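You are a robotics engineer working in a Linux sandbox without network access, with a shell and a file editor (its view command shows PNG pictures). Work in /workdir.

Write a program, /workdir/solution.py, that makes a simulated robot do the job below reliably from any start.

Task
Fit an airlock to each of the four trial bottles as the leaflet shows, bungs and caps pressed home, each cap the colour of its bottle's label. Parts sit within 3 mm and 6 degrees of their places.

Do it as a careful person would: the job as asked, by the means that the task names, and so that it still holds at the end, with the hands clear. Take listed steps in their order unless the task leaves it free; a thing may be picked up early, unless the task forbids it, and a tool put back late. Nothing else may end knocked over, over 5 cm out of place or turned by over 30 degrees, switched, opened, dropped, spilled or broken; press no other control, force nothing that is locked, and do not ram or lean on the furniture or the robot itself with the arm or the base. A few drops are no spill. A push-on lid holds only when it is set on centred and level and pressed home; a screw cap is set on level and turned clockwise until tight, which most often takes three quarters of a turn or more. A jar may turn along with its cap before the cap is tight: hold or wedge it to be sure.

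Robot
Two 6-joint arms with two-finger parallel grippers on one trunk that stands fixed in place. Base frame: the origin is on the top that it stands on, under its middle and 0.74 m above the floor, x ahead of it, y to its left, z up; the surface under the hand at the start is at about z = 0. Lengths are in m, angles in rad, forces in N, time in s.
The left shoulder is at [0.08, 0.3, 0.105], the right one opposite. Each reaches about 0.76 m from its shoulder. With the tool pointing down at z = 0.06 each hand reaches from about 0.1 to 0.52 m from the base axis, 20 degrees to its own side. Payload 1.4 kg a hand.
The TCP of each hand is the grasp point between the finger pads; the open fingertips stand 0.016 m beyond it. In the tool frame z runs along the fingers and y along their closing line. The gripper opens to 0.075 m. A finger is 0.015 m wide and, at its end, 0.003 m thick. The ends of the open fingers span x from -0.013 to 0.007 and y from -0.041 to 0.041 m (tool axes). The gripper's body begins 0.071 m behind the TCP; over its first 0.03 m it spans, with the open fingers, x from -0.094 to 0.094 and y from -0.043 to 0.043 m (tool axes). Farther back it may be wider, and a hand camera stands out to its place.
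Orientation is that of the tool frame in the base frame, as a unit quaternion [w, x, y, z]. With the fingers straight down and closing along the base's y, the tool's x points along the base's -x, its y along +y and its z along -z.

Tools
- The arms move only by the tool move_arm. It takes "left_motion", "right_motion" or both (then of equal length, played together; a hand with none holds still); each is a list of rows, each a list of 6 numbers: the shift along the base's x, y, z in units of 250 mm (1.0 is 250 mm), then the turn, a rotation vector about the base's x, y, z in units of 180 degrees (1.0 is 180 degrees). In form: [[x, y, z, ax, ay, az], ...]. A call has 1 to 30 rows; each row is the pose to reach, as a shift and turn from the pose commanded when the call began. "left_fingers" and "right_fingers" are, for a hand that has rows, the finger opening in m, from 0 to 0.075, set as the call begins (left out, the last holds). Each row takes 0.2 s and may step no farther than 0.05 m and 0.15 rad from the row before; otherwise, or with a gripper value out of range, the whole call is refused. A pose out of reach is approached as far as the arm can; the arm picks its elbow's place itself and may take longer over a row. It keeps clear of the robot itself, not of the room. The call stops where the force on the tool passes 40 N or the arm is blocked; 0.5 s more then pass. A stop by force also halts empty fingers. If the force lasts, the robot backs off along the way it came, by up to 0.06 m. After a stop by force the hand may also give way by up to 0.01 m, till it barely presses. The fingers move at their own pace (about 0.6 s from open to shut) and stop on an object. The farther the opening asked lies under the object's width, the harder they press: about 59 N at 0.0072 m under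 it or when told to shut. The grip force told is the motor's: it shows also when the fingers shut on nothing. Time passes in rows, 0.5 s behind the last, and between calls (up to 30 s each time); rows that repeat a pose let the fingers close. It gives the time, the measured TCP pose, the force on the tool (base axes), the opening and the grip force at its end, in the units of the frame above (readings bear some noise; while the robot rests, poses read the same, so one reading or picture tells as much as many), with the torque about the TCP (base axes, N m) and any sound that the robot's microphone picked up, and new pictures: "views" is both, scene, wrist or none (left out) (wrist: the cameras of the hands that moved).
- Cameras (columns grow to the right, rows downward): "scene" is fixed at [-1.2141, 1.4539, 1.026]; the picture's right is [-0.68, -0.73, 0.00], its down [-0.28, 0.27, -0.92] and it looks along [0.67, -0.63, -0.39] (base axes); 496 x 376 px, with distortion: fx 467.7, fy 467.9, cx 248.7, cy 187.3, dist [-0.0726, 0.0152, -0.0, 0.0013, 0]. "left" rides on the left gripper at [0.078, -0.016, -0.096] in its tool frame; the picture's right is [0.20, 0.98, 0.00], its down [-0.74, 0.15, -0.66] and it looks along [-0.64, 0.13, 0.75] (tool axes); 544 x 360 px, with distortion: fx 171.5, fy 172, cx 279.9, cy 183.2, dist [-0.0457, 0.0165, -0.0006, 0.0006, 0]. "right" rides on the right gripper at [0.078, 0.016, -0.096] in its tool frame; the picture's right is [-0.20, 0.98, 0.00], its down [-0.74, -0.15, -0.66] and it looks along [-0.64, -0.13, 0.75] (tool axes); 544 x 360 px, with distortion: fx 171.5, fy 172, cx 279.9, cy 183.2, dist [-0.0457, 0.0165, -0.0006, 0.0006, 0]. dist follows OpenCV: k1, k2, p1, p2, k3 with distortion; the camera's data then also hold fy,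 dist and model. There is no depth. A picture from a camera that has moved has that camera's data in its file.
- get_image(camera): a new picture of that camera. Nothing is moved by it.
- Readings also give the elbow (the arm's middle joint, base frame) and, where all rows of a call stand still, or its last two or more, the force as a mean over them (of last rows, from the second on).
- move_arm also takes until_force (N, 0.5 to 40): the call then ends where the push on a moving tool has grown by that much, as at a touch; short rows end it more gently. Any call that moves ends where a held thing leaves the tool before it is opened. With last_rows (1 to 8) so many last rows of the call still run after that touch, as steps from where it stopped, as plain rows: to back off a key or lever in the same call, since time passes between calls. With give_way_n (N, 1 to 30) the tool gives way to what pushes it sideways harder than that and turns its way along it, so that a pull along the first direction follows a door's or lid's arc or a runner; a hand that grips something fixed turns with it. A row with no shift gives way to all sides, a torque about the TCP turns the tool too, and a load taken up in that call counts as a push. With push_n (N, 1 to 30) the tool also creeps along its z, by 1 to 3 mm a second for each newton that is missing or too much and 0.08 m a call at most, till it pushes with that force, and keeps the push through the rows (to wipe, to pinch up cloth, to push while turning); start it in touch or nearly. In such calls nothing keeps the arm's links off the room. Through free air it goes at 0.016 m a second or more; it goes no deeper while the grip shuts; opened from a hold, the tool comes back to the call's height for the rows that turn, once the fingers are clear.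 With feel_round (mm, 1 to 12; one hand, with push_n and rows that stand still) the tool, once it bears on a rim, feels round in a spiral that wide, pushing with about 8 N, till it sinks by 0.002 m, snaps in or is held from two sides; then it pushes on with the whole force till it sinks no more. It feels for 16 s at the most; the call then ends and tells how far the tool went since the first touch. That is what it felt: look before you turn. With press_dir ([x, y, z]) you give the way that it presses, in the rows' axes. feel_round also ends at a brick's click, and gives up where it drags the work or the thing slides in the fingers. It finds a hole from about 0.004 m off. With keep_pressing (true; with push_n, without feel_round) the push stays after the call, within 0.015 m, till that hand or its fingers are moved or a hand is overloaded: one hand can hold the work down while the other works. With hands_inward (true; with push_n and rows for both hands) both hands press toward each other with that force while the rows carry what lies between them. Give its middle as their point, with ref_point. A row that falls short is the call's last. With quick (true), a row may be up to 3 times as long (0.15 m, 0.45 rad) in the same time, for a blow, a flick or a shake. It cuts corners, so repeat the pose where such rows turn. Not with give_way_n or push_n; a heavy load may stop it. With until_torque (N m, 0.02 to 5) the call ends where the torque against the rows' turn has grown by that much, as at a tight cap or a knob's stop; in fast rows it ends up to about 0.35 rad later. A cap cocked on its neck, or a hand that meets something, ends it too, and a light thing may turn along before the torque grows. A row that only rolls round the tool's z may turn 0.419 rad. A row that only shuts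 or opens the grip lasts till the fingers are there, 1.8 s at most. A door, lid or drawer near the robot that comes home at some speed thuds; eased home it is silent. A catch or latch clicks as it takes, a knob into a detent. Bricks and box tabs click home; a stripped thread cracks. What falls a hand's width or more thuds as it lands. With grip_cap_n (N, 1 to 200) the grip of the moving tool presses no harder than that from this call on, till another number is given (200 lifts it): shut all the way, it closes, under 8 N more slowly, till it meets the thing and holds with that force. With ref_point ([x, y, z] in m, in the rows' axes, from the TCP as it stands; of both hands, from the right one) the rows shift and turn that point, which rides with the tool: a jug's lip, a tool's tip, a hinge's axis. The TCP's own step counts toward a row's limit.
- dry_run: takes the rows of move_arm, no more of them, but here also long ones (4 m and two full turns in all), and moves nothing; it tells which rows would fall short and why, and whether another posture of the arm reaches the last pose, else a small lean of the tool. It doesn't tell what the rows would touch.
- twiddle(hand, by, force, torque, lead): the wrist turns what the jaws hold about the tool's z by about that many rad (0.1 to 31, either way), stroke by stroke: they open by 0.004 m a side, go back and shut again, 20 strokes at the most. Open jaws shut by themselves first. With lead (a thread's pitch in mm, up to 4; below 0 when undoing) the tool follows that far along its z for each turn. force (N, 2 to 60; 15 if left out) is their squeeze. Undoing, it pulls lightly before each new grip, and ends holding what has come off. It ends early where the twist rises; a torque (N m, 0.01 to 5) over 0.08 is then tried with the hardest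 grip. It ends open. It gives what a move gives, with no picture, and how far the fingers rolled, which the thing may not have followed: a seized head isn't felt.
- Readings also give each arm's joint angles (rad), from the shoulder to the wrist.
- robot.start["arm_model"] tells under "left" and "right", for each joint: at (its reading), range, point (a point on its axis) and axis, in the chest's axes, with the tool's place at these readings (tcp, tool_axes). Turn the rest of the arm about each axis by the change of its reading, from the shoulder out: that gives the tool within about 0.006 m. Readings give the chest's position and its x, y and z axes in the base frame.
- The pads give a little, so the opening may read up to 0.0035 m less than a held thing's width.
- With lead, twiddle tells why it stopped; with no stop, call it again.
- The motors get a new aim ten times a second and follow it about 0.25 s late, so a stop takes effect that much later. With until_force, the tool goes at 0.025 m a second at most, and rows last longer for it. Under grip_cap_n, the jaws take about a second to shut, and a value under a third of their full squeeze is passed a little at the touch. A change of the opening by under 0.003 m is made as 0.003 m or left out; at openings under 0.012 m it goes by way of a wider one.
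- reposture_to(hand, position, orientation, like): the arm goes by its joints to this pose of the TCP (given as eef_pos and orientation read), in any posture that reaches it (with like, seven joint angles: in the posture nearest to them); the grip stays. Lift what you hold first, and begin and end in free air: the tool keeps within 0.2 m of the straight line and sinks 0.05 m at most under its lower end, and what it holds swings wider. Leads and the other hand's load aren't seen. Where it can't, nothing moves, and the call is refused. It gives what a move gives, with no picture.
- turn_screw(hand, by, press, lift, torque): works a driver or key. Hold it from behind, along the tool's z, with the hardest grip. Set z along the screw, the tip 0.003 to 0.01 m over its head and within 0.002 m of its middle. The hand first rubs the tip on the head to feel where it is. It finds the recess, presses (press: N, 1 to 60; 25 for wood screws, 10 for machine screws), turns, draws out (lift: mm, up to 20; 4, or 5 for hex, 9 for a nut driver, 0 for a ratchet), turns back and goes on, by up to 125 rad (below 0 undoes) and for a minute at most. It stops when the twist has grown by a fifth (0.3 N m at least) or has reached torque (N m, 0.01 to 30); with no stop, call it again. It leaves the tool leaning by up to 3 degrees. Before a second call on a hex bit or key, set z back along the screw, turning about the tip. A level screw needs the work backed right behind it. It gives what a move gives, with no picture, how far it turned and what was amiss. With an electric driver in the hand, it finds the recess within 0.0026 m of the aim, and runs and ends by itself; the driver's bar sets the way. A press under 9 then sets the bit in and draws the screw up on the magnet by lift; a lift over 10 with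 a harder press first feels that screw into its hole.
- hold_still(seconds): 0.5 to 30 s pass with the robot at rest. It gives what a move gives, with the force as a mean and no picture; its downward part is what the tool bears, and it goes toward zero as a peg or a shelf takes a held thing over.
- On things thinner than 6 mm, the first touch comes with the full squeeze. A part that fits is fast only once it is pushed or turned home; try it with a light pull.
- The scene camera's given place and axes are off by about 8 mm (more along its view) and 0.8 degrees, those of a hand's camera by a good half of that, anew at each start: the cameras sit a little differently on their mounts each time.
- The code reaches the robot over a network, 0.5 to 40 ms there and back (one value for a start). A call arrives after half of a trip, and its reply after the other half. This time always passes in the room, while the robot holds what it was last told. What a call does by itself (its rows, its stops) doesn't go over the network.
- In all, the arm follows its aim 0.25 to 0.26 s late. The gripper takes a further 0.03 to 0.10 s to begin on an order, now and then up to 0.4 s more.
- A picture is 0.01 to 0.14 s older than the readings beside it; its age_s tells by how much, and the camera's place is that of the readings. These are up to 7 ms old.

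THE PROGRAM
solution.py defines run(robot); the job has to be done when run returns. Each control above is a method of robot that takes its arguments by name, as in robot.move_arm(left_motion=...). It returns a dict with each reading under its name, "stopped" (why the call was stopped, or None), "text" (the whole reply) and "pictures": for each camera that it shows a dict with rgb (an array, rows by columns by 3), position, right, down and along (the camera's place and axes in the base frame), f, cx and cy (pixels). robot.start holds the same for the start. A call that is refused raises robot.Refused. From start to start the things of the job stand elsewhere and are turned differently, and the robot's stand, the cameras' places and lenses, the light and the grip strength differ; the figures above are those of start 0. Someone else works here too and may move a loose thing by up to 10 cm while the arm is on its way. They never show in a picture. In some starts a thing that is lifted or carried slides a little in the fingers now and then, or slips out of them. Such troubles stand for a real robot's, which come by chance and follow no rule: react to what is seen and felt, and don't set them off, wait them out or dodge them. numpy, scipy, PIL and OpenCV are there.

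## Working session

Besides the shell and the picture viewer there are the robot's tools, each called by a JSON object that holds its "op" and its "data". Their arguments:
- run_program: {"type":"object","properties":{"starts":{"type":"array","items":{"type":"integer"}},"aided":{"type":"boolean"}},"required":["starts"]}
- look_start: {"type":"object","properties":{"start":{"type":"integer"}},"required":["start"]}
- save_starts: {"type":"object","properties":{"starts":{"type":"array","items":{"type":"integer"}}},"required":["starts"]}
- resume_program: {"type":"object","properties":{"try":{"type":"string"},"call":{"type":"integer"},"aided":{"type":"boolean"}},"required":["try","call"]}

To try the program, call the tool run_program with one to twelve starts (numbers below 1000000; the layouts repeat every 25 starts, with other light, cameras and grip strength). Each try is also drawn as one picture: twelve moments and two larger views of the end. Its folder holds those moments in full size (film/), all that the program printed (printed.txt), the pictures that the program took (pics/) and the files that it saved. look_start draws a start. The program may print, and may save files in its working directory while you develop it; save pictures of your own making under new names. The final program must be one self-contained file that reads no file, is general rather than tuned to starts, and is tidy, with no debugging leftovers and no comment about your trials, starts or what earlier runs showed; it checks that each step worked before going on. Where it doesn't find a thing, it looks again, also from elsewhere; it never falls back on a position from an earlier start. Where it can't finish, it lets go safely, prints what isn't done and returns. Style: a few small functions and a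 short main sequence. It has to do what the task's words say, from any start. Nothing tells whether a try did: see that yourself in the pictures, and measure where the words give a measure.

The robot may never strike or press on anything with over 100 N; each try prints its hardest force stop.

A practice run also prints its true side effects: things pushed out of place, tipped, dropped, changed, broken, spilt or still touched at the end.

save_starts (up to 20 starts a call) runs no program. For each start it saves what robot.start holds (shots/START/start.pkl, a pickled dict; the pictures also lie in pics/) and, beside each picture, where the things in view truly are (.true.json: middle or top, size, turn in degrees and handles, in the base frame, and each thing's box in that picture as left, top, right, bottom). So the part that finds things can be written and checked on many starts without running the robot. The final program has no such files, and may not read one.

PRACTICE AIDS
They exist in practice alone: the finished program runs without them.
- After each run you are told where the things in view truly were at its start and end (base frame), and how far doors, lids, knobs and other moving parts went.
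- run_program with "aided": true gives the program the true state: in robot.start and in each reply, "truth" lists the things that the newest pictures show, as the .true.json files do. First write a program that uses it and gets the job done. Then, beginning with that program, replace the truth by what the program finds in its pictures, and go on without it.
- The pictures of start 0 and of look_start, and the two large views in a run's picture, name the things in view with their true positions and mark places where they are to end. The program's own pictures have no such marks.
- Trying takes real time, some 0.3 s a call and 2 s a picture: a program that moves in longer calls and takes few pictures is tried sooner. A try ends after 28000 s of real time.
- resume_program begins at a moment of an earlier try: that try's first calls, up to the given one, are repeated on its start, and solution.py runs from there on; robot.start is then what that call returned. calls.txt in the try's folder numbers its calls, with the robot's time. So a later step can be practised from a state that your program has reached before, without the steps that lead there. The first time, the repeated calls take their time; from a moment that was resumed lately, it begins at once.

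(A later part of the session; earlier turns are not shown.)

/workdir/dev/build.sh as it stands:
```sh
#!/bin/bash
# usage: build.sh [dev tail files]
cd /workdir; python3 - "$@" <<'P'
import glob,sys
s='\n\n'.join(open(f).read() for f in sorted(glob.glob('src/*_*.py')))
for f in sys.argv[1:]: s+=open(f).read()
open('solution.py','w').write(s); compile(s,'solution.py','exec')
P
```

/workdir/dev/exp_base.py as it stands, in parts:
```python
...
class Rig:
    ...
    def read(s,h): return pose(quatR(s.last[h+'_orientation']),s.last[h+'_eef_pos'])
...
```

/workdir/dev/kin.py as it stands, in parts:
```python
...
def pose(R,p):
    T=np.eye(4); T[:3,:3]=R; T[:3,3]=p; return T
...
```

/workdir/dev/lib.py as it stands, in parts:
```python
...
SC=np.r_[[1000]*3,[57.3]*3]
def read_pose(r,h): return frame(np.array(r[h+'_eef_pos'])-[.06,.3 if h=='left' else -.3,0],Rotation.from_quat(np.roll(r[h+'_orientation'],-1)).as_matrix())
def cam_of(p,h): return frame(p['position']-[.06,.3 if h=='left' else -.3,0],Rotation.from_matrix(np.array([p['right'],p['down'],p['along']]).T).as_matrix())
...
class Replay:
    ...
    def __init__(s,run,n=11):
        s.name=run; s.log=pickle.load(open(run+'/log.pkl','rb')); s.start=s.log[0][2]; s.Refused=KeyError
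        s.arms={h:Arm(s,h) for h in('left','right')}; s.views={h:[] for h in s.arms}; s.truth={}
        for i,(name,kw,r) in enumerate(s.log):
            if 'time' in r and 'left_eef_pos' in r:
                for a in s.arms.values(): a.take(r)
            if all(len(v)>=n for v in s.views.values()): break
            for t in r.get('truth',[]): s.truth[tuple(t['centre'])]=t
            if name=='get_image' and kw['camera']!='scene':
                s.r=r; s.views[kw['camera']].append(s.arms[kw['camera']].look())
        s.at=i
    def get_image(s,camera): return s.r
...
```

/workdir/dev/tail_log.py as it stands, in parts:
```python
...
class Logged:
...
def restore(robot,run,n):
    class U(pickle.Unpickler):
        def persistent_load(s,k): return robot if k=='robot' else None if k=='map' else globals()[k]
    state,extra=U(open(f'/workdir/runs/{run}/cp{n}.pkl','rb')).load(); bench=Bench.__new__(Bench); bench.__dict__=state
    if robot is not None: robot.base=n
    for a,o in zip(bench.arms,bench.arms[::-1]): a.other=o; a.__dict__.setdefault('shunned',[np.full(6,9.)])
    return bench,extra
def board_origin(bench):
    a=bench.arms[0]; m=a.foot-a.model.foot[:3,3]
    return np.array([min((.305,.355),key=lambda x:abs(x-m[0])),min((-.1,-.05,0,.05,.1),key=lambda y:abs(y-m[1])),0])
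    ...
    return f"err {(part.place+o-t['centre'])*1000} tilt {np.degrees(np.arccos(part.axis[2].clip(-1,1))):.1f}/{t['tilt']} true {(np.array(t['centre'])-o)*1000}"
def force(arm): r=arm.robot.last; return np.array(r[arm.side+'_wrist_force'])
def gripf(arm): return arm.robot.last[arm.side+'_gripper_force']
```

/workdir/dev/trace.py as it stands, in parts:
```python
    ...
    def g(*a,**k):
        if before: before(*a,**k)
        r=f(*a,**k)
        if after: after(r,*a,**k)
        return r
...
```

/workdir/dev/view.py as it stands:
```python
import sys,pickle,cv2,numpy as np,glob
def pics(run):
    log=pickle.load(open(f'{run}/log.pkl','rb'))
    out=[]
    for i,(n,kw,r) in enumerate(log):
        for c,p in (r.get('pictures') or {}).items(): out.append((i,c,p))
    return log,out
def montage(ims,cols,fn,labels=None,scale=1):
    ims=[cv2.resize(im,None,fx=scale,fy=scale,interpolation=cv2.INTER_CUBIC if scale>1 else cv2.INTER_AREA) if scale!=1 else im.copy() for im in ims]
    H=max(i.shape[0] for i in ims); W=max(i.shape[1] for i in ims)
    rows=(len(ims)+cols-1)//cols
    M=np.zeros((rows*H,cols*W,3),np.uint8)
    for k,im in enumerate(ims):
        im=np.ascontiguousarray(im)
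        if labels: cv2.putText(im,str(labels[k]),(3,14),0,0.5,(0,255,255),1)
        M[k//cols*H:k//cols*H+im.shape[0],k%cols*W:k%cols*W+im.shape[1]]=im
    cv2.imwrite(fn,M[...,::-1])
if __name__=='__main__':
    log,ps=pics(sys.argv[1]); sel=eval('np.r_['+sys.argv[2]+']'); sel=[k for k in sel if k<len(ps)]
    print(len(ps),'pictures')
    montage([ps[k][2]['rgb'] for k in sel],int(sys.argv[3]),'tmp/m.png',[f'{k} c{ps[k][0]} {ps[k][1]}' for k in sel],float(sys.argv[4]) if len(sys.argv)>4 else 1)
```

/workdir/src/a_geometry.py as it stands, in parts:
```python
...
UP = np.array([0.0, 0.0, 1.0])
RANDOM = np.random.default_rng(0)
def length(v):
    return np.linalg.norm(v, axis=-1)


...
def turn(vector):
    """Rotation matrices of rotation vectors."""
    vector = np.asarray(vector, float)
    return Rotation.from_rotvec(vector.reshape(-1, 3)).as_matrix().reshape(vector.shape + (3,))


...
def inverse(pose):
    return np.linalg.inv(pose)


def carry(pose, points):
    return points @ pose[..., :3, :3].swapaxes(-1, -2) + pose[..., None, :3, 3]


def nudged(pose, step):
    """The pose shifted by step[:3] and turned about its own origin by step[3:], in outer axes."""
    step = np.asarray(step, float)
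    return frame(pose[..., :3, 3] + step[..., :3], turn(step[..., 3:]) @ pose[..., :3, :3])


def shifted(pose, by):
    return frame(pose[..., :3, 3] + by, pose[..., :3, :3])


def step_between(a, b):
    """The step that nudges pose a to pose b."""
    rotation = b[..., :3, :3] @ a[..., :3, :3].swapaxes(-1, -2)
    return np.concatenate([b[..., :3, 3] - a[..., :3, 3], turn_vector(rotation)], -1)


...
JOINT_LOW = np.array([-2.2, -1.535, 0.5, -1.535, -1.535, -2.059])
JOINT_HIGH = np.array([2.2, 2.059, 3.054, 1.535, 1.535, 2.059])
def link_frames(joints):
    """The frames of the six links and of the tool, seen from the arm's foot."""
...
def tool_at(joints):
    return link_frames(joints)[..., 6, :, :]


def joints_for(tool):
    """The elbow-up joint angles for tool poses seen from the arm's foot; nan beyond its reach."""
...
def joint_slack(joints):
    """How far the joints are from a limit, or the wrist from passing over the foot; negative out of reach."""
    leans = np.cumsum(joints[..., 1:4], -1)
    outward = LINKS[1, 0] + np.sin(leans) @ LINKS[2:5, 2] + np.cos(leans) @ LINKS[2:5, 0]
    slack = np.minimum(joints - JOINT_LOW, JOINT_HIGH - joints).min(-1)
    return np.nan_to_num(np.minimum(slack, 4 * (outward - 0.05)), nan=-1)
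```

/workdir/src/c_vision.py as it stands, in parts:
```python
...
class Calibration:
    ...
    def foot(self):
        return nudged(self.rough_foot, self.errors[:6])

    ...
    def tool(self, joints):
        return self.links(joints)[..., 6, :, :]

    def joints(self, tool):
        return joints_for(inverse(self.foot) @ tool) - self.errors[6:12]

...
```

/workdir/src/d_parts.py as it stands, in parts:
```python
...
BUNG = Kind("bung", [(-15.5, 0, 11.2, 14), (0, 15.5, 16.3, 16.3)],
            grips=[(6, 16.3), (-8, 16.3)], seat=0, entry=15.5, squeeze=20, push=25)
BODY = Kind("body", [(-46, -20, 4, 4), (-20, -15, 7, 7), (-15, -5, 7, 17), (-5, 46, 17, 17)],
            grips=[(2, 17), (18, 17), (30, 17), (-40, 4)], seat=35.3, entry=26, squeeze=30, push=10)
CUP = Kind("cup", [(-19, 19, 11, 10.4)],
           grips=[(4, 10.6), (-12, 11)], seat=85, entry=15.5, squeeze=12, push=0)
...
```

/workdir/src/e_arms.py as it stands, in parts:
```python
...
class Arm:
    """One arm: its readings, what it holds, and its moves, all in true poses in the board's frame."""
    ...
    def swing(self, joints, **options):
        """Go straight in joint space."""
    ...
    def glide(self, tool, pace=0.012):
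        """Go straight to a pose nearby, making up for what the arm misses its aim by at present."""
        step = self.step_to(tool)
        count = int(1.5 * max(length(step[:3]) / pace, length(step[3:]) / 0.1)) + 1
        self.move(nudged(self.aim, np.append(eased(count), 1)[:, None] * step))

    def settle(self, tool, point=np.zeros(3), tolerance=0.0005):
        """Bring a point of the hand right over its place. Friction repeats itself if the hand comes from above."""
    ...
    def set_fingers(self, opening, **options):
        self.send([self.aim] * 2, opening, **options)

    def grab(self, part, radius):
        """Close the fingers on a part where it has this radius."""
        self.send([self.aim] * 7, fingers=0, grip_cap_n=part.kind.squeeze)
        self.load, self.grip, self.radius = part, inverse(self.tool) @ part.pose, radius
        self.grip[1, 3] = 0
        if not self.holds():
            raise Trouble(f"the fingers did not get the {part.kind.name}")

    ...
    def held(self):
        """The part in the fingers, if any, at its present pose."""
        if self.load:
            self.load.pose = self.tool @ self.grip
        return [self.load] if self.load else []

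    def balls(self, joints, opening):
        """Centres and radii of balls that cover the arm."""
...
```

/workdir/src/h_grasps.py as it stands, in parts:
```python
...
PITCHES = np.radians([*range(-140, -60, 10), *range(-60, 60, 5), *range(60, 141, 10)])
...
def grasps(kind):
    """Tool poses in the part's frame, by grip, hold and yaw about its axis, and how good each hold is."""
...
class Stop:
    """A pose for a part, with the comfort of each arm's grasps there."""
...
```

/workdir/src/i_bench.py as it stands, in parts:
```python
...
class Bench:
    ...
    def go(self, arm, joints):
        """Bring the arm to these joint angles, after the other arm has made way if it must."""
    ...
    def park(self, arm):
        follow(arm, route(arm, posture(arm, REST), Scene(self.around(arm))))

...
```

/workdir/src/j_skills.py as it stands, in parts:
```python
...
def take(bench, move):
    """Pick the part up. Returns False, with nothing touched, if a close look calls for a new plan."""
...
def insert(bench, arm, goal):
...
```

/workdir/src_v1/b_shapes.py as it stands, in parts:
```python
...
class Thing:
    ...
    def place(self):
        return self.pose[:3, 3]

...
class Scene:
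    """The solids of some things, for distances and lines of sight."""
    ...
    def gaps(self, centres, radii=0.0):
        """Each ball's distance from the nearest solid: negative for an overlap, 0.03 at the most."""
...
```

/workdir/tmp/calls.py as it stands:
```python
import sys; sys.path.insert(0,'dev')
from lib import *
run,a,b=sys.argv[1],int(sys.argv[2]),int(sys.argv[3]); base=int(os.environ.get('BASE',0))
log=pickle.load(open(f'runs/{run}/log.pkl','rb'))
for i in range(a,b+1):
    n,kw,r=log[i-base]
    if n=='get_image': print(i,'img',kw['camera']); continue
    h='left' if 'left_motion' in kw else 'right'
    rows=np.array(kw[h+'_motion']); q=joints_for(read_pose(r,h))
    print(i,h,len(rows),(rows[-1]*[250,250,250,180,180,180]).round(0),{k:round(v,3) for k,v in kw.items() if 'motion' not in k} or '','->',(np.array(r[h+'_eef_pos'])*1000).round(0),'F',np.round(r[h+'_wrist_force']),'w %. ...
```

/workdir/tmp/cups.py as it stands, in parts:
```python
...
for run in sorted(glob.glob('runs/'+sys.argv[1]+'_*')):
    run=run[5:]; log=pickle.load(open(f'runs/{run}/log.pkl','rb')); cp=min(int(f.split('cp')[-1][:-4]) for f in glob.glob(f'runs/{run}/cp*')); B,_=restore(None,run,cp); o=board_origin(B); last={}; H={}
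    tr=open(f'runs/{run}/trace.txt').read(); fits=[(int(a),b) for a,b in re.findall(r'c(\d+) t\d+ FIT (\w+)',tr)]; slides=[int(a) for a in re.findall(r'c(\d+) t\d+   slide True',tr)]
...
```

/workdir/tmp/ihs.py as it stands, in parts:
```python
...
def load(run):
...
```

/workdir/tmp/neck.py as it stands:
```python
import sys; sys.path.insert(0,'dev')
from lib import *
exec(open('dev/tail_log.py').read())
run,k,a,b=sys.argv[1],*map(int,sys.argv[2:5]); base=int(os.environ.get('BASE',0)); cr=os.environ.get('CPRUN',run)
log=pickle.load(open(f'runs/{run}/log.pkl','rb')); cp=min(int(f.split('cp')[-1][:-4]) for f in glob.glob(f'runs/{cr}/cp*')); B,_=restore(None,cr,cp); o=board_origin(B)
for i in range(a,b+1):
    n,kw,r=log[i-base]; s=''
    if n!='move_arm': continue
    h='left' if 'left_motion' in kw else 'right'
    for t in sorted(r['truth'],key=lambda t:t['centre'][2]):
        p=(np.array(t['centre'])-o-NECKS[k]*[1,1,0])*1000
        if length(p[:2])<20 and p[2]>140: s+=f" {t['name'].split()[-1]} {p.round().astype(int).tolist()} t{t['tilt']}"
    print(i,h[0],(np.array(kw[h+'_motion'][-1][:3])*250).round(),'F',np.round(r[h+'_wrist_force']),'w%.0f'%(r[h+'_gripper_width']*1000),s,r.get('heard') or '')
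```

```bash
cd /workdir; grep -h "press True snap" runs/022_*/trace.txt | awk '{split($NF,a,"[:/]"); if (a[2]>200) print a[2]"/"a[3]"("$(NF-1)")"}' | sort | tr '\n' ' '; echo; echo; grep -h "press True snap" runs/022_*/trace.txt | awk '{split($NF,a,"[:/]"); if (a[2]<200) print a[2]"/"a[3]"("$(NF-1)")"}' | sort | tr '\n' ' '; echo; grep -h "press False" runs/022_*/trace.txt; python3 tmp/neck.py 022_start119 3 418 424 | cut -c1-190;python3 tmp/calls.py 022_start119 418 424 | cut -c1-200; sed -n '/^c398/,/^c441/p' runs/022_start119/trace.txt | cut -c1-170
```

```text
210/-3(20:185/18) 212/-1(20:205/18) 222/-1(20:213/16) 223/-0(15:219/14) 223/-2(15:219/15) 223/0(15:219/14) 223/0(15:219/16) 223/0(15:220/15) 223/1(10:221/11) 223/2(15:220/16) 223/3(15:219/16) 224/-0(10:221/10) 224/-0(10:221/8) 224/-0(10:222/12) 224/-0(15:219/16) 224/-0(15:220/15) 224/-0(15:220/16) 224/-0(15:220/16) 224/-0(15:221/16) 224/-1(15:217/15) 224/-1(15:218/16) 224/-1(15:220/15) 224/-1(15:220/15) 224/-1(15:220/16) 224/0(10:221/11) 224/0(15:218/17) 224/0(15:219/15) 224/0(15:220/15) 224/0(15:220/15) 224/1(10:221/11) 224/2(15:219/16) 224/2(15:219/16) 224/3(15:218/15) 225/-0(15:221/12) 225/-0(15:222/16) 225/-1(15:218/14) 225/-1(15:220/16) 225/-1(15:222/16) 225/-3(15:219/15) 226/-2(15:220/17) 

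141/-4(20:133/19) 143/-2(20:135/19) 144/2(15:140/17) 145/-0(15:140/16) 145/-0(15:142/14) 145/-0(15:143/16) 145/-0(20:139/19) 145/-0(20:139/21) 145/-1(15:140/15) 145/-1(15:141/17) 145/-1(15:143/15) 145/-1(15:143/15) 145/-1(15:143/18) 145/-2(15:141/15) 145/-2(15:142/15) 145/-2(20:139/20) 145/0(15:141/16) 145/1(15:141/13) 145/1(15:143/15) 145/1(20:139/20) 145/2(15:143/15) 145/3(15:142/18) 145/3(15:142/20) 146/-0(15:143/16) 146/-0(15:144/17) 146/-1(15:142/16) 146/-1(15:142/16) 146/-1(15:143/15) 146/-1(15:143/15) 146/-1(15:143/17) 146/-2(15:142/15) 146/-2(15:143/14) 146/-2(20:137/18) 146/-5(15:143/15) 146/0(15:142/16) 146/0(15:142/17) 146/0(15:143/15) 146/0(15:143/15) 146/0(15:143/15) 146/1(15:143/14) 146/2(15:143/17) 146/3(15:140/14) 146/4(10:144/14) 147/-1(15:142/15) 147/-1(15:142/15) 147/-2(15:143/15) 147/-2(15:145/17) 147/1(15:143/15) 
c176 t308   press False  10:151/15 15:148/19 20:145/22 25:142/24 30:140/4 0:139/4
c186 t327   press False  10:144/13 15:138/17 20:135/21 25:133/28 30:132/32 0:143/-1
c158 t293   press False  10:145/11 15:144/17 20:141/23 25:138/27 30:148/-1 0:147/2
c170 t313   press False  10:143/13 15:143/18 20:139/23 25:137/28 30:147/-1 0:146/-1
c185 t336   press False  10:146/12 15:145/17 20:144/23 25:140/27 30:152/-0 0:147/1
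c496 t953   press False pop 10:206/10 15:205/15 20:196/14 25:157/1 0:189/-2
418 r [0. 1. 1.] F [0. 0. 1.] w40  bung [0, 0, 146] t0 body [0, 0, 181] t0 cup [-1, 3, 197] t0 cap [1, 2, 239] t2 
419 r [-0. -0. -1.] F [ 1. -0.  1.] w40  bung [0, 0, 146] t0 body [0, 0, 181] t0 cup [-1, 3, 197] t0 cap [1, 2, 239] t2 
420 r [ -0.  -0. -14.] F [-0. -1.  7.] w40  bung [0, 0, 146] t0 body [1, 0, 181] t1 cup [-1, 3, 197] t1 cap [1, 3, 236] t4 
421 r [ 0.  0. -8.] F [-1. -1.  6.] w40  bung [0, 0, 146] t0 body [1, 1, 181] t2 cup [0, 4, 197] t2 cap [2, 5, 234] t4 
422 r [-1. -3. 13.] F [-1. -0. -0.] w40  bung [0, 0, 146] t0 body [0, -1, 181] t2 cup [-1, 1, 197] t2 cap [2, 2, 235] t9 
423 r [ 7. -3. 67.] F [ 0.  0. -0.] w40  bung [0, 0, 146] t0 body [0, 0, 181] t0 cup [-1, 3, 197] t0 cap [8, -1, 293] t3 
424 r [ -6.   5. -42.] F [1. 0. 1.] w40  bung [0, 0, 146] t0 body [0, 0, 181] t0 cup [-1, 3, 197] t0 cap [1, 1, 257] t7 
418 right 5 [ 0.  1.  1. -0. -0.  0.]  -> [ 293. -166.  258.] F [0. 0. 1.] w 40.3 
419 right 5 [-0. -0. -1.  0.  0. -0.]  -> [ 293. -166.  257.] F [ 1. -0.  1.] w 40.3 
420 right 5 [ -0.  -0. -14.   0.   0.   0.]  -> [ 292. -165.  254.] F [-0. -1.  7.] w 40.3 
421 right 12 [ 0.  0. -8.  0.  0.  0.]  -> [ 293. -163.  252.] F [-1. -1.  6.] w 40.3 
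422 right 3 [-1. -3. 13. -2.  3. -0.]  -> [ 295. -166.  252.] F [-1. -0. -0.] w 40.3 
423 right 4 [  7.  -3.  67.   7. -11.   0.]  -> [ 299. -172.  312.] F [ 0.  0. -0.] w 40.3 
424 right 4 [ -6.   5. -42.  -6.   7.  10.]  -> [ 294. -167.  275.] F [1. 0. 1.] w 40.3 
c398 t756 FIT cup True
c398 t756 plan right blue [ 104.  -229.8   16.5] tilt 0 pitch 35 merit 0.94 goal
c403 t765   close True 0.85 err [ 1.3 -2.3 -0.4] tilt 0.2/0 true [ 103. -230.   17.]
c407 t773   grab w 40.3 g 16
c410 t779   view left 0.22 [-69.6 208.8 111.4] dq 1.5
c414 t784   hand 2 [-1.   0.2 -0.3  1.6] err [-0.9 -1.6  0.6] tilt 1.4/0 true [ -56. -118.  254.]
c422 t798   slide False [ 0.6  0.9 11.4]/7
c424 t801   view left 0.46 [-87.7 181.4 150.3] dq 0.4
c427 t803   hand 2 [-0.8  0.3 -0.   6.9] err [-0.3 -0.2  0.4] tilt 6.1/7 true [ -59. -119.  257.]
c429 t807   view left 0.58 [-114.9  164.3   98.9] dq 0.6
c432 t809   hand 2 [0.3 0.2 0.1 0.9] err [-1.1 -0.4 -0.7] tilt 0.1/0 true [ -61. -117.  257.]
c435 t814   slide True [0.2 0.5 0.9]/0 [ 0.1 -0.3  0.8]/1
c438 t819   press True snap 10:223/11 15:219/15 0:224/0
c441 t823 FIT blue True
```

```bash
cd /workdir; cat > dev/e21.py <<'E'

def run(robot):
    G['robot']=robot=Logged(robot); bench,labels=restore(robot,'022_start105',388); G['bench']=bench; out=[]
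    try:
        o=board_origin(bench); arm=bench.arms[0]
        body=[p for p in bench.fitted if p.kind is BODY and p.place[1]>.1][0]; cup=[p for p in bench.fitted if p.kind is CUP and p.place[1]>.1][0]
        bench.fitted.remove(cup); bench.fitted.remove(body); bench.loose.append(body)
        bung=[p for p in bench.fitted if p.kind is BUNG and p.place[1]>.1][0]; bench.fitted.remove(bung)
        st=Stop(bench,body,body.pose); e=st.ease[0,1]*(np.abs(np.repeat(PITCHES[None],3,0).ravel()-.8)<.2)[:,None]; h,y=np.unravel_index(e.argmax(),e.shape); tool=body.pose@st.grasps[1,h,y]
        arm.set_fingers(.05); bench.go(arm,arm.model.joints(shifted(tool,.05*UP))); arm.glide(tool); arm.settle(tool); bench.loose.remove(body); arm.grab(body,.017); arm.glide(shifted(arm.tool,.045*UP))
        bench.go(arm,arm.model.joints(shifted(arm.tool,[0,.17,0])))
        def rec(tag):
            robot.get_image(camera='left'); robot.get_image(camera='scene') if 0 else 0; p=arm.held()[0]
            T=[min([t for t in robot.truth if k in t['name']],key=lambda t:length(np.array(t['centre'])-o-p.place)) for k in('body','cup')]
            d=(np.array(T[1]['centre'])-T[0]['centre'])*1000; loc=d@p.pose[:3,:3]
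            out.append((tag,d,p.pose[:3,:3],T[0]['tilt'],T[1]['tilt'])); return loc,T[0]['tilt'],T[1]['tilt']
        def many(tag):
            R=[]
            for i in range(4): arm.glide(shifted(arm.tool,np.array([.0023,.0017,.0027])*(1 if tag[-1]!='0' else -1))); R.append(rec(tag))
            _print(tag,np.mean([r[0] for r in R],0),R[-1][1:],end=' | ')
        many('up0'); j0=arm.joints.copy()
        for k,a in((5,1.2),(5,-1.2),(3,-1.),(3,.5)):
            j=j0.copy(); j[k]+=a; arm.swing(j.clip(JOINT_LOW+.1,JOINT_HIGH-.1)); many(f'j{k}{a}x'); 
            arm.swing(j0); many('up0'); _print()
    except Exception: _print(traceback.format_exc()[-900:])
    pickle.dump(out,open('out.pkl','wb'))
E
dev/build.sh dev/tail_log.py dev/trace.py dev/e21.py
```

```text
(no output)
```

{"op": "resume_program", "data": {"try": "022_start105", "call": 388, "aided": true}}

```text
start 105: the program ran to its end; ended at 765 s after 12 calls; force stops 0; side effects: air body0 is still touched; picture: runs/023_start105/film.png
truly, at the start (base frame, m): airlock body middle [0.242, 0.317, 0.026], turned -70.0 degrees; inner cup middle [0.218, -0.206, 0.028], turned 117.0 degrees; airlock body middle [0.335, 0.317, 0.026], turned -100.0 degrees; inner cup middle [0.392, -0.414, 0.028], turned 98.0 degrees; airlock body middle [0.465, 0.175, 0.056], turned -90.0 degrees; inner cup middle [0.454, -0.317, 0.028], turned 108.0 degrees; airlock body middle [0.36, 0.207, 0.037], turned -25.0 degrees; inner cup middle [0.286, -0.35, 0.028], turned -15.0 degrees; bored bung middle [0.544, 0.324, 0.015], turned -84.0 degrees; red airlock cap middle [0.377, -0.281, 0.017], turned 135.0 degrees; bored bung middle [0.282, 0.213, 0.025], turned 2.0 degrees; yellow airlock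 cap middle [0.452, -0.441, 0.013], turned -34.0 degrees; bored bung middle [0.46, 0.323, 0.025], turned 108.0 degrees; green airlock cap middle [0.247, -0.41, 0.017], turned -168.0 degrees; bored bung middle [0.341, 0.236, 0.025], turned 147.0 degrees; blue airlock cap middle [0.464, -0.375, 0.017], turned 13.0 degrees
truly, at the end (base frame, m): airlock body middle [0.308, 0.195, 0.22], turned 153.0 degrees; inner cup middle [0.305, 0.196, 0.236], turned -174.0 degrees; airlock body middle [0.295, -0.09, 0.181], turned 76.0 degrees; inner cup middle [0.294, -0.168, 0.197], turned 150.0 degrees; airlock body middle [0.295, -0.17, 0.181], turned -42.0 degrees; inner cup middle [0.293, -0.011, 0.197], turned -162.0 degrees; airlock body middle [0.295, -0.01, 0.181], turned 118.0 degrees; inner cup middle [0.295, -0.088, 0.197], turned 55.0 degrees; bored bung middle [0.295, 0.07, 0.146], turned -53.0 degrees; red airlock cap middle [0.377, -0.281, 0.017], turned 135.0 degrees; bored bung middle [0.295, -0.17, 0.146], turned 9.0 degrees; yellow airlock cap middle [0.452, -0.441, 0.013], turned -34.0 degrees; bored bung middle [0.295, -0.09, 0.146], turned 25.0 degrees; green airlock cap middle [0.247, -0.41, 0.017], turned -168.0 degrees; bored bung middle [0.295, -0.01, 0.146], turned 72.0 degrees; blue airlock cap middle [0.464, -0.375, 0.017], turned 13.0 degrees
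Traceback (most recent call last):
  File "solution.py", line 1557, in run
    bench.go(arm,arm.model.joints(shifted(arm.tool,[0,.17,0])))
    ~~~~~~~~^^^^^^^^^^^^^^^^^^^^^^^^^^^^^^^^^^^^^^^^^^^^^^^^^^^
  File "solution.py", line 1142, in go
    follow(arm, stops or route(arm, joints, Scene(self.around(arm))))
    ~~~~~~^^^^^^^^^^^^^^^^^^^^^^^^^^^^^^^^^^^^^^^^^^^^^^^^^^^^^^^^^^^
  File "solution.py", line 928, in follow
    arm.swing(joints)
    ~~~~~~~~~^^^^^^^^
  File "solution.py", line 779, in swing
    raise Trouble(f"the {self.side} arm was held up ({stopped or 'it fell short'})")
<run_path>.Trouble: the left arm was held up (it fell short)
```

```bash
cd /workdir; cat > tmp/short.py <<'E'
import sys; sys.path.insert(0,'dev')
from lib import *
exec(open('dev/tail_log.py').read())
import re
np.set_printoptions(precision=2,suppress=True,linewidth=190)
for run in sorted(glob.glob('runs/'+sys.argv[1])):
    tr=open(run+'/trace.txt').read(); ev=re.findall(r'c(\d+) t\d+ TROUBLE the (\w+) arm was held up \((.{0,30})',tr)
    if not ev: continue
    log=pickle.load(open(run+'/log.pkl','rb')); cp=min(int(f.split('cp')[-1][:-4]) for f in glob.glob(f'{run}/cp*')); B,_=restore(None,run[5:],cp)
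    for n,side,why in ev[:4]:
        n=int(n); arm=[a for a in B.arms if a.side==side][0]; name,kw,r=log[n]; prev=[x[2] for x in log[:n] if side+'_eef_pos' in x[2]][-1]
        arm.take(prev); j0=arm.joints; p0=arm.reading; arm.take(r); aim=nudged(p0,np.array(kw[side+'_motion'][-1])*np.repeat([.25,np.pi],3))
        c,rad=arm.balls(arm.joints,arm.opening); g=Scene(B.fixtures).gaps(c,rad)
        print(run[-3:],n,side,why[:14],'from',j0,'at',arm.joints,'aim',joints_for(aim),'F',np.round(r[side+'_wrist_force']),'tool',(arm.tool[:3,3]*1000).round(),'gap %.0f ball %d'%(g.min()*1000,g.argmin()), r['stopped'] and r['stopped'][:100])
E
python3 tmp/short.py '022*' | cut -c1-330; cat runs/023_start105/calls.txt | tail -4 | cut -c1-250
```

```text
106 280 left it fell short) from [ 0.11 -0.39  2.32  1.42  0.14  0.44] at [ 0.11 -0.38  2.32  1.42  0.14  0.43] aim [-0.02  0.08  2.22  1.45  0.13  0.19] F [-0.  1.  0.] tool [-214.  257.   86.] gap 29 ball 21 None
114 142 left it fell short) from [-1.21 -0.88  2.44  1.16 -0.49 -0.92] at [-1.35 -0.48  2.    1.52 -0.55 -0.79] aim [-1.42 -0.32  1.84  1.66 -0.58 -0.76] F [-0. -0. -2.] tool [-207.  133.  174.] gap 30 ball 1 None
114 187 left the bung has s from [-0.99 -0.27  2.05  1.26 -0.47  1.82] at [-0.99 -0.25  1.89  1.4  -0.47  1.83] aim [-0.99 -0.25  1.88  1.41 -0.47  1.82] F [0. 0. 0.] tool [-71. 112. 202.] gap 30 ball 1 None
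114 437 right it fell short) from [ 1.38 -0.24  1.59  0.31  0.63 -0.1 ] at [ 1.37 -0.24  1.58  0.31  0.62 -0.08] aim [ 1.38 -0.24  1.58  0.31  0.63 -0.08] F [-0. -0. -1.] tool [-128.   15.  413.] gap 25 ball 7 None
118 174 left it fell short) from [ 0.83  0.51  1.67  1.39  0.73 -1.82] at [-0.04  0.3   1.87  0.63  0.66 -0.89] aim [-0.1   0.32  1.86  0.58  0.73 -0.85] F [-4. 10.  4.] tool [ 71. 206.  86.] gap 22 ball 10 None
118 175 left it fell short) from [-0.04  0.3   1.87  0.63  0.66 -0.89] at [-0.28  0.19  1.84  0.6   0.51 -0.75] aim [-0.23  0.14  1.89  0.59  0.46 -0.8 ] F [1. 0. 1.] tool [ 49. 141. 116.] gap 30 ball 1 None
118 282 left stopped in row from [-0.12  0.75  1.01  1.31 -0.04  1.06] at [-0.12  0.74  1.09  1.23 -0.05  1.07] aim [-0.12  0.74  1.17  1.16 -0.05  1.08] F [ 3. -0.  2.] tool [153. 344.  51.] gap 18 ball 24 stopped in row 4 (left hand): the force on the tool passed its limit at 40 N (the readings are from 
118 359 left stopped in row from [-0.32  0.64  1.36  0.85 -0.23 -0.6 ] at [-0.32  0.63  1.24  1.   -0.23 -0.6 ] aim [-0.32  0.62  1.23  1.   -0.23 -0.6 ] F [-1. -0. -0.] tool [145. 220.  58.] gap 20 ball 9 stopped in row 6 (left hand): the held thing left the tool; the commanded pose is now the measured o
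120 349 left it fell short) from [1.8  0.29 1.81 1.35 0.68 0.33] at [ 0.45 -0.37  2.24  1.4   0.57  0.3 ] aim [ 0.34 -0.43  2.28  1.41  0.56  0.29] F [-0.  1.  0.] tool [-165.  177.  120.] gap 30 ball 1 None
120 350 left it fell short) from [ 0.45 -0.37  2.24  1.4   0.57  0.3 ] at [ 0.45 -0.37  2.24  1.4   0.57  0.3 ] aim [ 0.63 -0.02  2.31  1.41  0.61  0.24] F [0. 2. 0.] tool [-165.  177.  120.] gap 30 ball 1 None
122 240 left it fell short) from [-0.62 -0.59  2.51  1.2   0.37  0.92] at [-0.45 -0.57  2.22  1.36  0.19  0.94] aim [-0.45 -0.57  2.23  1.36  0.18  0.94] F [-2. -0. -2.] tool [-173.  192.  119.] gap 30 ball 1 None
122 247 left it fell short) from [-1.01 -0.19  2.27  1.37 -0.26 -0.11] at [-1.01 -0.19  2.27  1.37 -0.26 -0.11] aim [-1.17 -0.05  2.24  1.32 -0.04  0.45] F [-0.  0.  1.] tool [-211.  184.   82.] gap 30 ball 1 None
122 249 left it fell short) from [-1.01 -0.19  2.27  1.37 -0.26 -0.11] at [-1.01 -0.19  2.27  1.37 -0.26 -0.11] aim [-0.87 -0.22  2.32  1.29  0.22  0.76] F [0. 0. 0.] tool [-211.  184.   82.] gap 30 ball 1 None
122 251 left it fell short) from [-1.01 -0.19  2.27  1.37 -0.26 -0.11] at [-1.01 -0.19  2.27  1.37 -0.26 -0.11] aim [-0.9  -0.57  2.39  1.12  0.08  0.82] F [-0.  0. -1.] tool [-211.  185.   82.] gap 30 ball 1 None
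397 758.7 s move_arm
398 761.5 s move_arm
399 763.4 s move_arm
400 765.1 s move_arm
```

View /workdir/runs/023_start105/film.png

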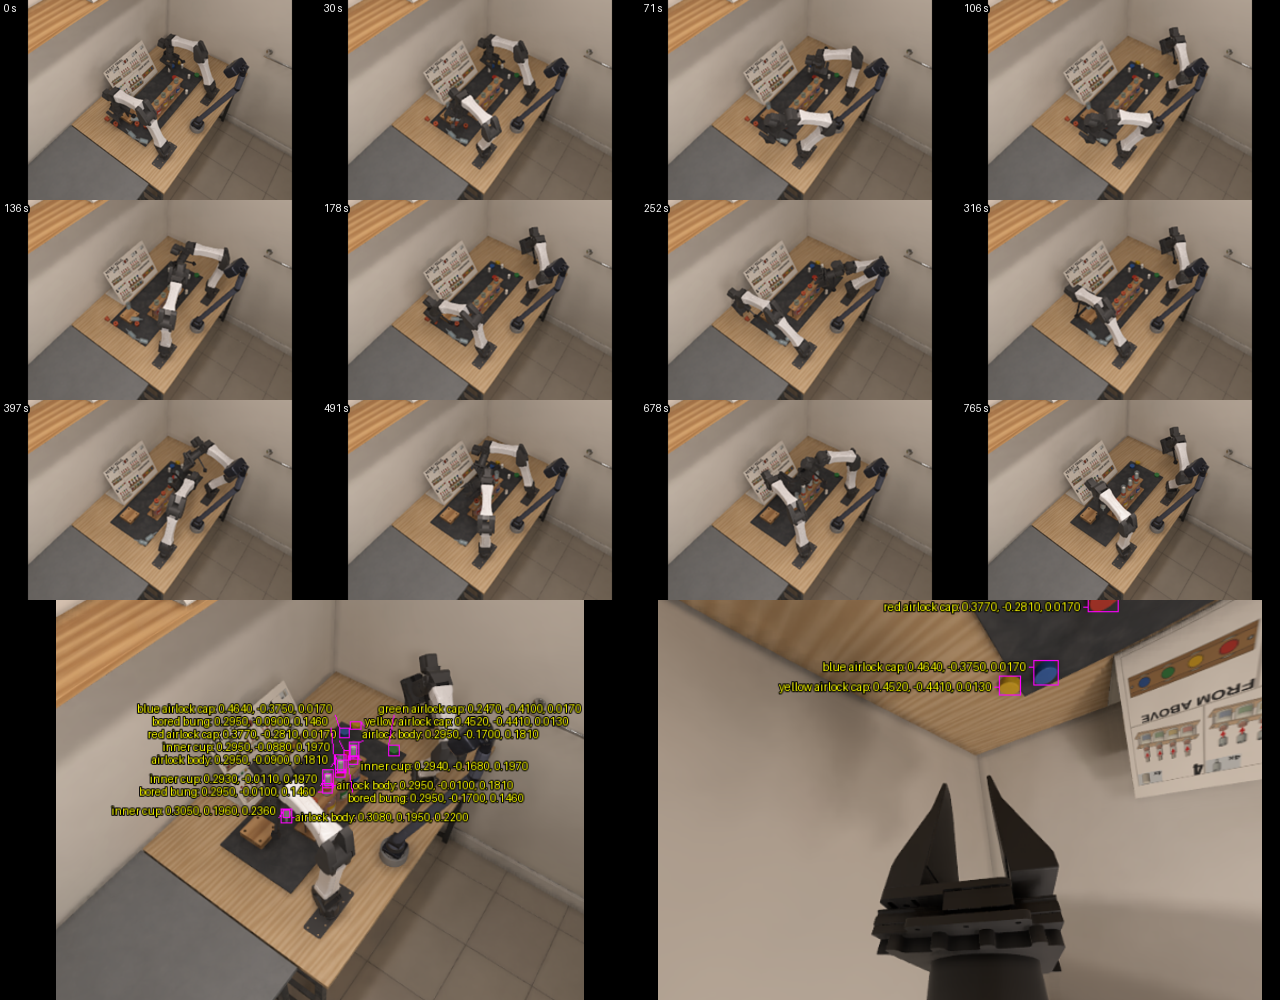

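```bash
cd /workdir; python3 - <<'E'
import pickle
for run,n in (('106',280),('114',142),('114',437),('122',240),('122',247),('120',349)):
    r=pickle.load(open(f'runs/022_start{run}/log.pkl','rb'))[n][2]
    print(run,n,[k for k in r if not k.startswith(('left_','right_','truth','pictures','text','chest'))], [l[:260] for l in r['text'].split('\n') if not l.startswith(('left_','right_','chest','time','truth'))][:3])
E
grep -n "dry_run" -r dev/*.py | head -3
```

```text
106 280 ['stopped', 'time', 'left hand out of reach, approached as far as the arm can', "left joints allow a turn about the tool's z of"] ["left hand out of reach, approached as far as the arm can: row 2 (row 2: the arm would meet the robot's body; short by 0.005 m and 0.105 rad)", "left joints allow a turn about the tool's z of: [0.0, 0.0]"]
114 142 ['stopped', 'time', 'left hand out of reach, approached as far as the arm can', "left joints allow a turn about the tool's z of"] ['left hand out of reach, approached as far as the arm can: row 6 (row 6: joint 4 at its end (1 is at the shoulder); short by 0.011 m and 0.07 rad)', "left joints allow a turn about the tool's z of: [0.873, -0.349]"]
114 437 ['stopped', 'time', "right joints allow a turn about the tool's z of", 'stops so far'] ["right joints allow a turn about the tool's z of: [2.094, -1.92]", 'stops so far: 1, the hardest at 43 N']
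122 240 ['stopped', 'time', "left joints allow a turn about the tool's z of", 'head pan, tilt'] ["left joints allow a turn about the tool's z of: [1.047, -3.491]", 'head pan, tilt: [0.239, 0.944]']
122 247 ['stopped', 'time', 'left hand out of reach, approached as far as the arm can', "left joints allow a turn about the tool's z of", 'head pan, tilt'] ["left hand out of reach, approached as far as the arm can: row 2 (row 2: the arm would meet the robot's body; short by 0.005 m and 0.087 rad)", "left joints allow a turn about the tool's z of: [0.0, -2.094]", 'head pan, tilt: [0.239, 0.944]']
120 349 ['stopped', 'time', 'left hand out of reach, approached as far as the arm can', "left joints allow a turn about the tool's z of"] ["left hand out of reach, approached as far as the arm can: row 16 (row 16: the arm would meet the robot's body; short by 0.011 m and 0.052 rad)", "left joints allow a turn about the tool's z of: [1.92, -1.745]"]
```

```bash
cd /workdir; cat > tmp/oor.py <<'E'
import sys,pickle,glob,re,numpy as np
for run in sorted(glob.glob('runs/'+sys.argv[1])):
    log=pickle.load(open(run+'/log.pkl','rb')); tr=[(int(m[1]),m[2]) for m in re.finditer(r'^c(\d+) t\d+ +(\w+)',open(run+'/trace.txt').read(),re.M)]; out=[]
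    for n,(name,kw,r) in enumerate(log):
        k=[k for k in r if 'out of reach' in k]
        if k or r.get('stopped'):
            rows=len(kw.get('left_motion') or kw.get('right_motion')); nxt=next((w for c,w in tr if c>=n),'')
            t=r[k[0]] if k else r['stopped']; t=re.sub(r'\(1 is at the shoulder\)|the arm would |row \d+: |short by |the force on the tool passed its limit at','',str(t))
            out.append(f'   c{n}/{rows} {nxt}: {t[:75]}')
    if out: print(run[-3:]); print('\n'.join(out[:9]))
E
python3 tmp/oor.py '022*'; python3 tmp/calls.py 022_start114 428 438 | cut -c1-200; sed -n '/^c42[0-9]/,/^c44[0-9]/p' runs/022_start114/trace.txt | cut -c1-150
```

```text
106
   c279/7 TROUBLE: row 6 (meet the robot's body; 0.004 m and 0.035 rad)
   c280/7 TROUBLE: row 2 (meet the robot's body; 0.005 m and 0.105 rad)
114
   c133/6 TROUBLE: row 4 (meet the robot's body; 0.003 m and 0.017 rad)
   c134/5 TROUBLE: row 1 (meet the robot's body; 0.007 m and 0.035 rad)
   c135/5 TROUBLE: row 1 (meet the robot's body; 0.004 m and 0.017 rad)
   c136/5 TROUBLE: row 1 (meet the robot's body; 0.004 m and 0.017 rad)
   c137/5 TROUBLE: row 1 (meet the robot's body; 0.004 m and 0.017 rad)
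   c138/5 TROUBLE: row 1 (meet the robot's body; 0.004 m and 0.017 rad)
   c142/9 TROUBLE: row 6 (joint 4 at its end ; 0.011 m and 0.07 rad)
   c175/5 press: stopped in row 5 (left hand):  43 N (the readings are from after the stop);
   c426/6 grab: row 5 (meet the robot's body; 0.006 m and 0.0 rad)
118
   c282/6 TROUBLE: stopped in row 4 (left hand):  40 N (the readings are from after the stop);
   c359/6 TROUBLE: stopped in row 6 (left hand): the held thing left the tool; the commanded p
119
   c157/6 press: stopped in row 6 (left hand): the arm was blocked (hand on something outsid
   c169/6 press: stopped in row 6 (left hand): the arm was blocked (hand on something outsid
   c184/6 press: stopped in row 6 (left hand): the arm was blocked (hand on something outsid
120
   c349/19 TROUBLE: row 16 (meet the robot's body; 0.011 m and 0.052 rad)
   c350/7 TROUBLE: row 2 (meet the robot's body; 0.009 m and 0.122 rad)
121
   c495/4 press: stopped in row 4 (right hand): the held thing left the tool; the commanded 
122
   c235/6 TROUBLE: row 2 (meet the robot's body; 0.003 m and 0.0 rad)
   c247/10 TROUBLE: row 2 (meet the robot's body; 0.005 m and 0.087 rad)
   c249/12 TROUBLE: row 2 (meet the robot's body; 0.003 m and 0.07 rad)
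   c251/13 TROUBLE: row 2 (meet the robot's body; 0.002 m and 0.07 rad)
   c256/6 TROUBLE: row 2 (meet the robot's body; 0.006 m and 0.0 rad)
   c268/6 TROUBLE: row 2 (meet the robot's body; 0.003 m and 0.0 rad)
428 right 5 [ 0.  0. -9. -0. -0. -0.]  -> [ 163. -168.   31.] F [-0. -1.  1.] w 33.3 
429 right 5 [ 0.  0. -9. -0. -0. -0.]  -> [ 163. -168.   31.] F [ 1.  0. -0.] w 33.3 
430 right 5 [ 0.  0. -9. -0. -0. -0.]  -> [ 163. -168.   31.] F [0. 0. 0.] w 33.3 
431 right 5 [ 0.  0. -9. -0. -0. -0.]  -> [ 163. -168.   31.] F [ 0. -0.  1.] w 33.3 
432 right 7 [0. 0. 0. 0. 0. 0.] {'grip_cap_n': 12, 'right_fingers': 0.0} -> [ 163. -168.   30.] F [-0.  1.  2.] w 20.0 
433 right 6 [ 1. -0. 40. -0.  0. -0.]  -> [ 163. -170.   67.] F [-0.  0. -0.] w 20.0 
434 left 15 [ 24. 225.  41.  57. -23.  20.]  -> [277. 318. 325.] F [ 0. -1.  2.] w 43.4 
435 left 9 [-57. 102. -55.  19.  28.   1.]  -> [220. 419. 269.] F [-0. -1.  0.] w 43.4 
436 right 30 [ 70. 228. 343. 107.  33. -89.]  -> [233.  58. 410.] F [0. 2. 2.] w 20.0 
437 right 3 [ 0.  1.  5.  2.  1. -0.]  -> [233.  59. 415.] F [-0. -0. -1.] w 20.0 
438 right 23 [ -84.  -75. -341.  -90.   37.   35.]  -> [150. -14.  78.] F [-1. -1. -0.] w 20.0 
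c421 t796   close True 0.84 err [0.2 0.4 0.6] tilt 90.8/89 true [-179. -213.   10.]
c421 t796   end 0.50 [-178.8 -212.6   10.6] [-1.  0. -0.]
c421 t796 plan right cup [-178.8 -212.6   10.6] tilt 91 pitch 80 merit 0.71 goal
c425 t806   close True 0.78 err [-2.7  0.2  0.6] tilt 90.9/89 true [-179. -213.   10.]
c432 t814   grab w 20.0 g 14
c437 t830 TROUBLE the right arm was held up (it fell short)
c442 t841 plan left cup [-205.  -75.   11.] tilt 90 pitch -70 merit 0.73 goal
```

```bash
cd /workdir; cat > tmp/selfc.py <<'E'
import sys; sys.path.insert(0,'dev')
from lib import *
np.set_printoptions(precision=0,suppress=True,linewidth=190)
R=[]
for run in sorted(glob.glob('runs/022*')):
    log=pickle.load(open(run+'/log.pkl','rb'))
    class X: start=log[0][2]
    A={s:Arm(X,s) for s in('left','right')}
    for n,(name,kw,r) in enumerate(log):
        if name!='move_arm': continue
        s='left' if 'left_motion' in kw else 'right'; a=A[s]; a.take(r); bad=any('out of reach' in k and 'body' in str(r[k]) for k in r)
        c,rad=a.balls(a.joints,a.opening); R.append((run[-3:],n,s,bad,a.joints,c,rad,a.opening))
pickle.dump(R,open('tmp/selfc.pkl','wb'))
seen=set()
for run,n,s,bad,j,c,rad,w in R:
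    k=(run,tuple(j.round(1)))
    if bad and k not in seen:
        seen.add(k); d=length(c[:,:2])-rad; d[:6]=1; i=d.argmin(); loc=c@turn(j[0]*UP)
        print(run,n,s,np.round(j,2).tolist(),'ball',i,'of',len(rad),'axis gap %.0f'%(d[i]*1000),'at',c[i]*1000,'local',loc[i]*1000,'cam',c[-1]*1000)
ok=[(length(c[6:,:2]).__sub__(rad[6:]).min(),run,n,(length(c[6:,:2])-rad[6:]).argmin()+6,c) for run,n,s,bad,j,c,rad,w in R if not bad]
for d,run,n,i,c in sorted(ok,key=lambda x:x[0])[:60:3]: print(run,n,i,'%.0f'%(d*1000),c[i]*1000,end=' | ')
E
python3 tmp/selfc.py
```

```text
106 279 left [0.11, -0.39, 2.32, 1.42, 0.14, 0.44] ball 29 of 43 axis gap 295 at [147. 275. 144.] local [177. 257. 144.] cam [ 72. 333. 213.]
114 133 left [-1.22, -0.92, 2.73, 0.91, -0.5, -0.93] ball 7 of 43 axis gap 149 at [113. 157. 224.] local [-107.  160.  224.] cam [ 14. 203.  74.]
114 426 right [1.36, -0.5, 2.62, 0.98, 0.18, -1.74] ball 7 of 43 axis gap 101 at [ 103. -102.  189.] local [ -77. -123.  189.] cam [ 230. -192.  155.]
120 349 left [0.45, -0.37, 2.24, 1.4, 0.57, 0.3] ball 42 of 43 axis gap 293 at [ 89. 301. 222.] local [212. 232. 222.] cam [ 89. 301. 222.]
122 235 left [-0.63, -0.6, 2.51, 1.18, 0.37, 0.91] ball 31 of 43 axis gap 184 at [122. 164. 147.] local [  1. 204. 147.] cam [126. 335. 133.]
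122 247 left [-1.01, -0.19, 2.27, 1.37, -0.26, -0.11] ball 6 of 43 axis gap 163 at [173. 119. 297.] local [ -9. 210. 297.] cam [ 69. 251. 207.]
122 256 left [-0.66, -0.61, 2.51, 1.18, 0.37, 0.89] ball 31 of 43 axis gap 181 at [119. 162. 149.] local [ -6. 201. 149.] cam [125. 333. 133.]
121 146 42 30 [ 16.  48. 116.] | 121 144 42 32 [ 17.  50. 121.] | 121 148 42 67 [ 44.  76. 291.] | 124 258 42 73 [ 85. -41. 294.] | 106 382 42 74 [ 72. -62. 232.] | 105 287 6 75 [110.  52. 314.] | 121 307 42 75 [ 80. -53. 345.] | 114 468 6 75 [121.  19. 353.] | 122 411 42 75 [ 40. -88.  95.] | 114 472 6 76 [121.  19. 362.] | 114 465 6 76 [121.  20. 368.] | 123 267 6 77 [113. -51. 255.] | 121 175 7 78 [ 80.  92. 287.] | 114 579 7 78 [ 31. 118. 417.] | 109 390 7 78 [108.  57. 507.] | 123 264 6 78 [113. -53. 255.] | 121 172 7 78 [ 79.  94. 303.] | 121 181 7 79 [ 79.  94. 296.] | 123 268 6 79 [114. -53. 268.] | 123 270 6 79 [114. -52. 321.] | 
```

```bash
cd /workdir; cat > tmp/selfc2.py <<'E'
import sys; sys.path.insert(0,'dev')
from lib import *
np.set_printoptions(precision=0,suppress=True,linewidth=190)
R=pickle.load(open('tmp/selfc.pkl','rb')); rows=[]; seen=set()
for run,n,s,bad,j,c,rad,w in R:
    k=(run,tuple(j.round(1)),bad)
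    if k in seen: continue
    seen.add(k); c=c[9:]-[.06,.3 if s=='left' else -.3,0]; rad=rad[9:]; L=link_frames(j)
    up=carry(inverse(L[1]),c); q=up-np.outer(up[:,2].clip(0,.264),UP); d1=length(q)-rad; q0=c-np.outer(c[:,2].clip(0,.1),UP); d0=length(q0)-rad
    rows.append((min(d0.min(),d1.min()),bad,run,n,d0.min(),d0.argmin(),c[d0.argmin()],d1.min(),d1.argmin(),up[d1.argmin()]))
rows.sort(key=lambda r:r[0])
for i,r in enumerate(rows):
    if i<24 or r[1]: print(i,'BAD' if r[1] else '   ',r[2],r[3],'base %.0f'%(r[4]*1000),r[5],r[6]*1000,'upper %.0f'%(r[7]*1000),r[8],r[9]*1000)
E
python3 tmp/selfc2.py
```

```text
0     106 281 base 68 12 [ 68. -19.  85.] upper 27 33 [ 37.  30. 103.]
1     118 320 base 95 33 [ 48.  29. 202.] upper 27 33 [48.  8. 91.]
2     122 246 base 94 12 [ 74. -62.  74.] upper 27 33 [ 45. -18.  96.]
3 BAD 122 247 base 94 12 [ 74. -62.  74.] upper 27 33 [ 45. -18.  96.]
4 BAD 106 279 base 68 12 [ 69. -19.  86.] upper 28 33 [ 37.  32. 102.]
5 BAD 120 349 base 104 33 [ 29.   1. 222.] upper 29 33 [ 48. -11. 107.]
6     120 376 base 106 33 [  1.  59. 212.] upper 30 33 [ 51.  -2. 102.]
7     106 272 base 90 0 [93.  6. 36.] upper 31 33 [48. 20. 89.]
8     120 345 base 108 4 [ 30. 111.  80.] upper 31 33 [ 46. -24. 107.]
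9     106 270 base 92 0 [95.  6. 57.] upper 32 33 [ 49.  19. 104.]
10     106 282 base 102 0 [105.   0.  57.] upper 35 33 [ 55.  11. 107.]
11     120 549 base 103 33 [ 21.  -7. 222.] upper 36 33 [ 56.  -7. 102.]
12     120 310 base 94 33 [  9.  27. 211.] upper 36 33 [49. 28. 98.]
13     106 288 base 93 33 [ 86.  23. 171.] upper 38 33 [56. 18. 76.]
14     106 285 base 93 33 [ 86.  25. 170.] upper 38 33 [56. 19. 75.]
15     106 290 base 93 33 [ 88.  24. 169.] upper 39 33 [57. 18. 75.]
16     120 505 base 89 33 [ -5.  24. 208.] upper 40 33 [56. 24. 88.]
17     106 284 base 96 33 [ 89.  23. 173.] upper 40 33 [59. 17. 78.]
18     119 285 base 61 33 [ 70. -37. 121.] upper 41 33 [ 60.   6. -15.]
19     120 532 base 90 33 [  0.  14. 210.] upper 41 33 [62.  6. 85.]
20     119 288 base 56 33 [ 67. -38.  81.] upper 41 33 [ 40.   4. -47.]
21     120 363 base 91 33 [ -0.  11. 211.] upper 41 33 [61.  9. 87.]
22     117 152 base 83 33 [ 42.  72. 162.] upper 41 33 [47. 40. 61.]
23     119 287 base 58 33 [ 69. -39.  86.] upper 41 33 [ 44.   4. -44.]
39 BAD 122 256 base 59 33 [ 65.  33. 133.] upper 49 33 [25. 66. 17.]
42 BAD 122 235 base 60 33 [ 66.  35. 133.] upper 51 33 [26. 67. 16.]
48 BAD 114 133 base 68 32 [-19. -83. 100.] upper 52 32 [ 27. -46. -44.]
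85 BAD 114 426 base 84 26 [ 20. 111.  99.] upper 64 26 [ 79.   4. -50.]
```

```bash
cd /workdir
python3 - <<'E'
s=open('dev/e21.py').read()
s=s.replace("        bench.go(arm,arm.model.joints(shifted(arm.tool,[0,.17,0])))\n","        arm.glide(shifted(arm.tool,[0.03,.15,0.03])); arm.aim=arm.reading\n")
s=s.replace("arm.swing(j.clip(JOINT_LOW+.1,JOINT_HIGH-.1))","sw(j.clip(JOINT_LOW+.1,JOINT_HIGH-.1))").replace("arm.swing(j0)","sw(j0)")
s=s.replace("        def many(tag):","        def sw(j):\n            with suppress(Trouble): arm.swing(j)\n        def many(tag):")
s=s.replace("        o=board_origin(bench); arm=bench.arms[0]\n","""        o=board_origin(bench); arm=bench.arms[0]; a=bench.arms[1]; bench.park(a); D=[]; j0=joints_for(a.aim)
        while len(D)<500:
            j=RANDOM.uniform([-1.6,-1.2,2,0,-1.4,-2],[1.6,.4,3,1.5,1.4,2]); c,rad=a.balls(j,.03); c=c-a.model.foot[:3,3]
            if joint_slack(j)<.05 or (c[:,2]-rad).min()<0.005 or (length(c[6:]-[0,0,.12])-rad[6:]).min()>.1: continue
            J=j0+np.linspace(0,1,13)[1:,None]**.4*(j-j0); r=robot.robot.dry_run(right_motion=(step_between(a.aim,tool_at(J))/np.repeat([.25,np.pi],3)).tolist()); D.append((J,r['text']))
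        pickle.dump((D,a.opening),open('dry.pkl','wb'))
""")
open('dev/e21.py','w').write(s)
E
dev/build.sh dev/tail_log.py dev/trace.py dev/e21.py
```

```text
(no output)
```

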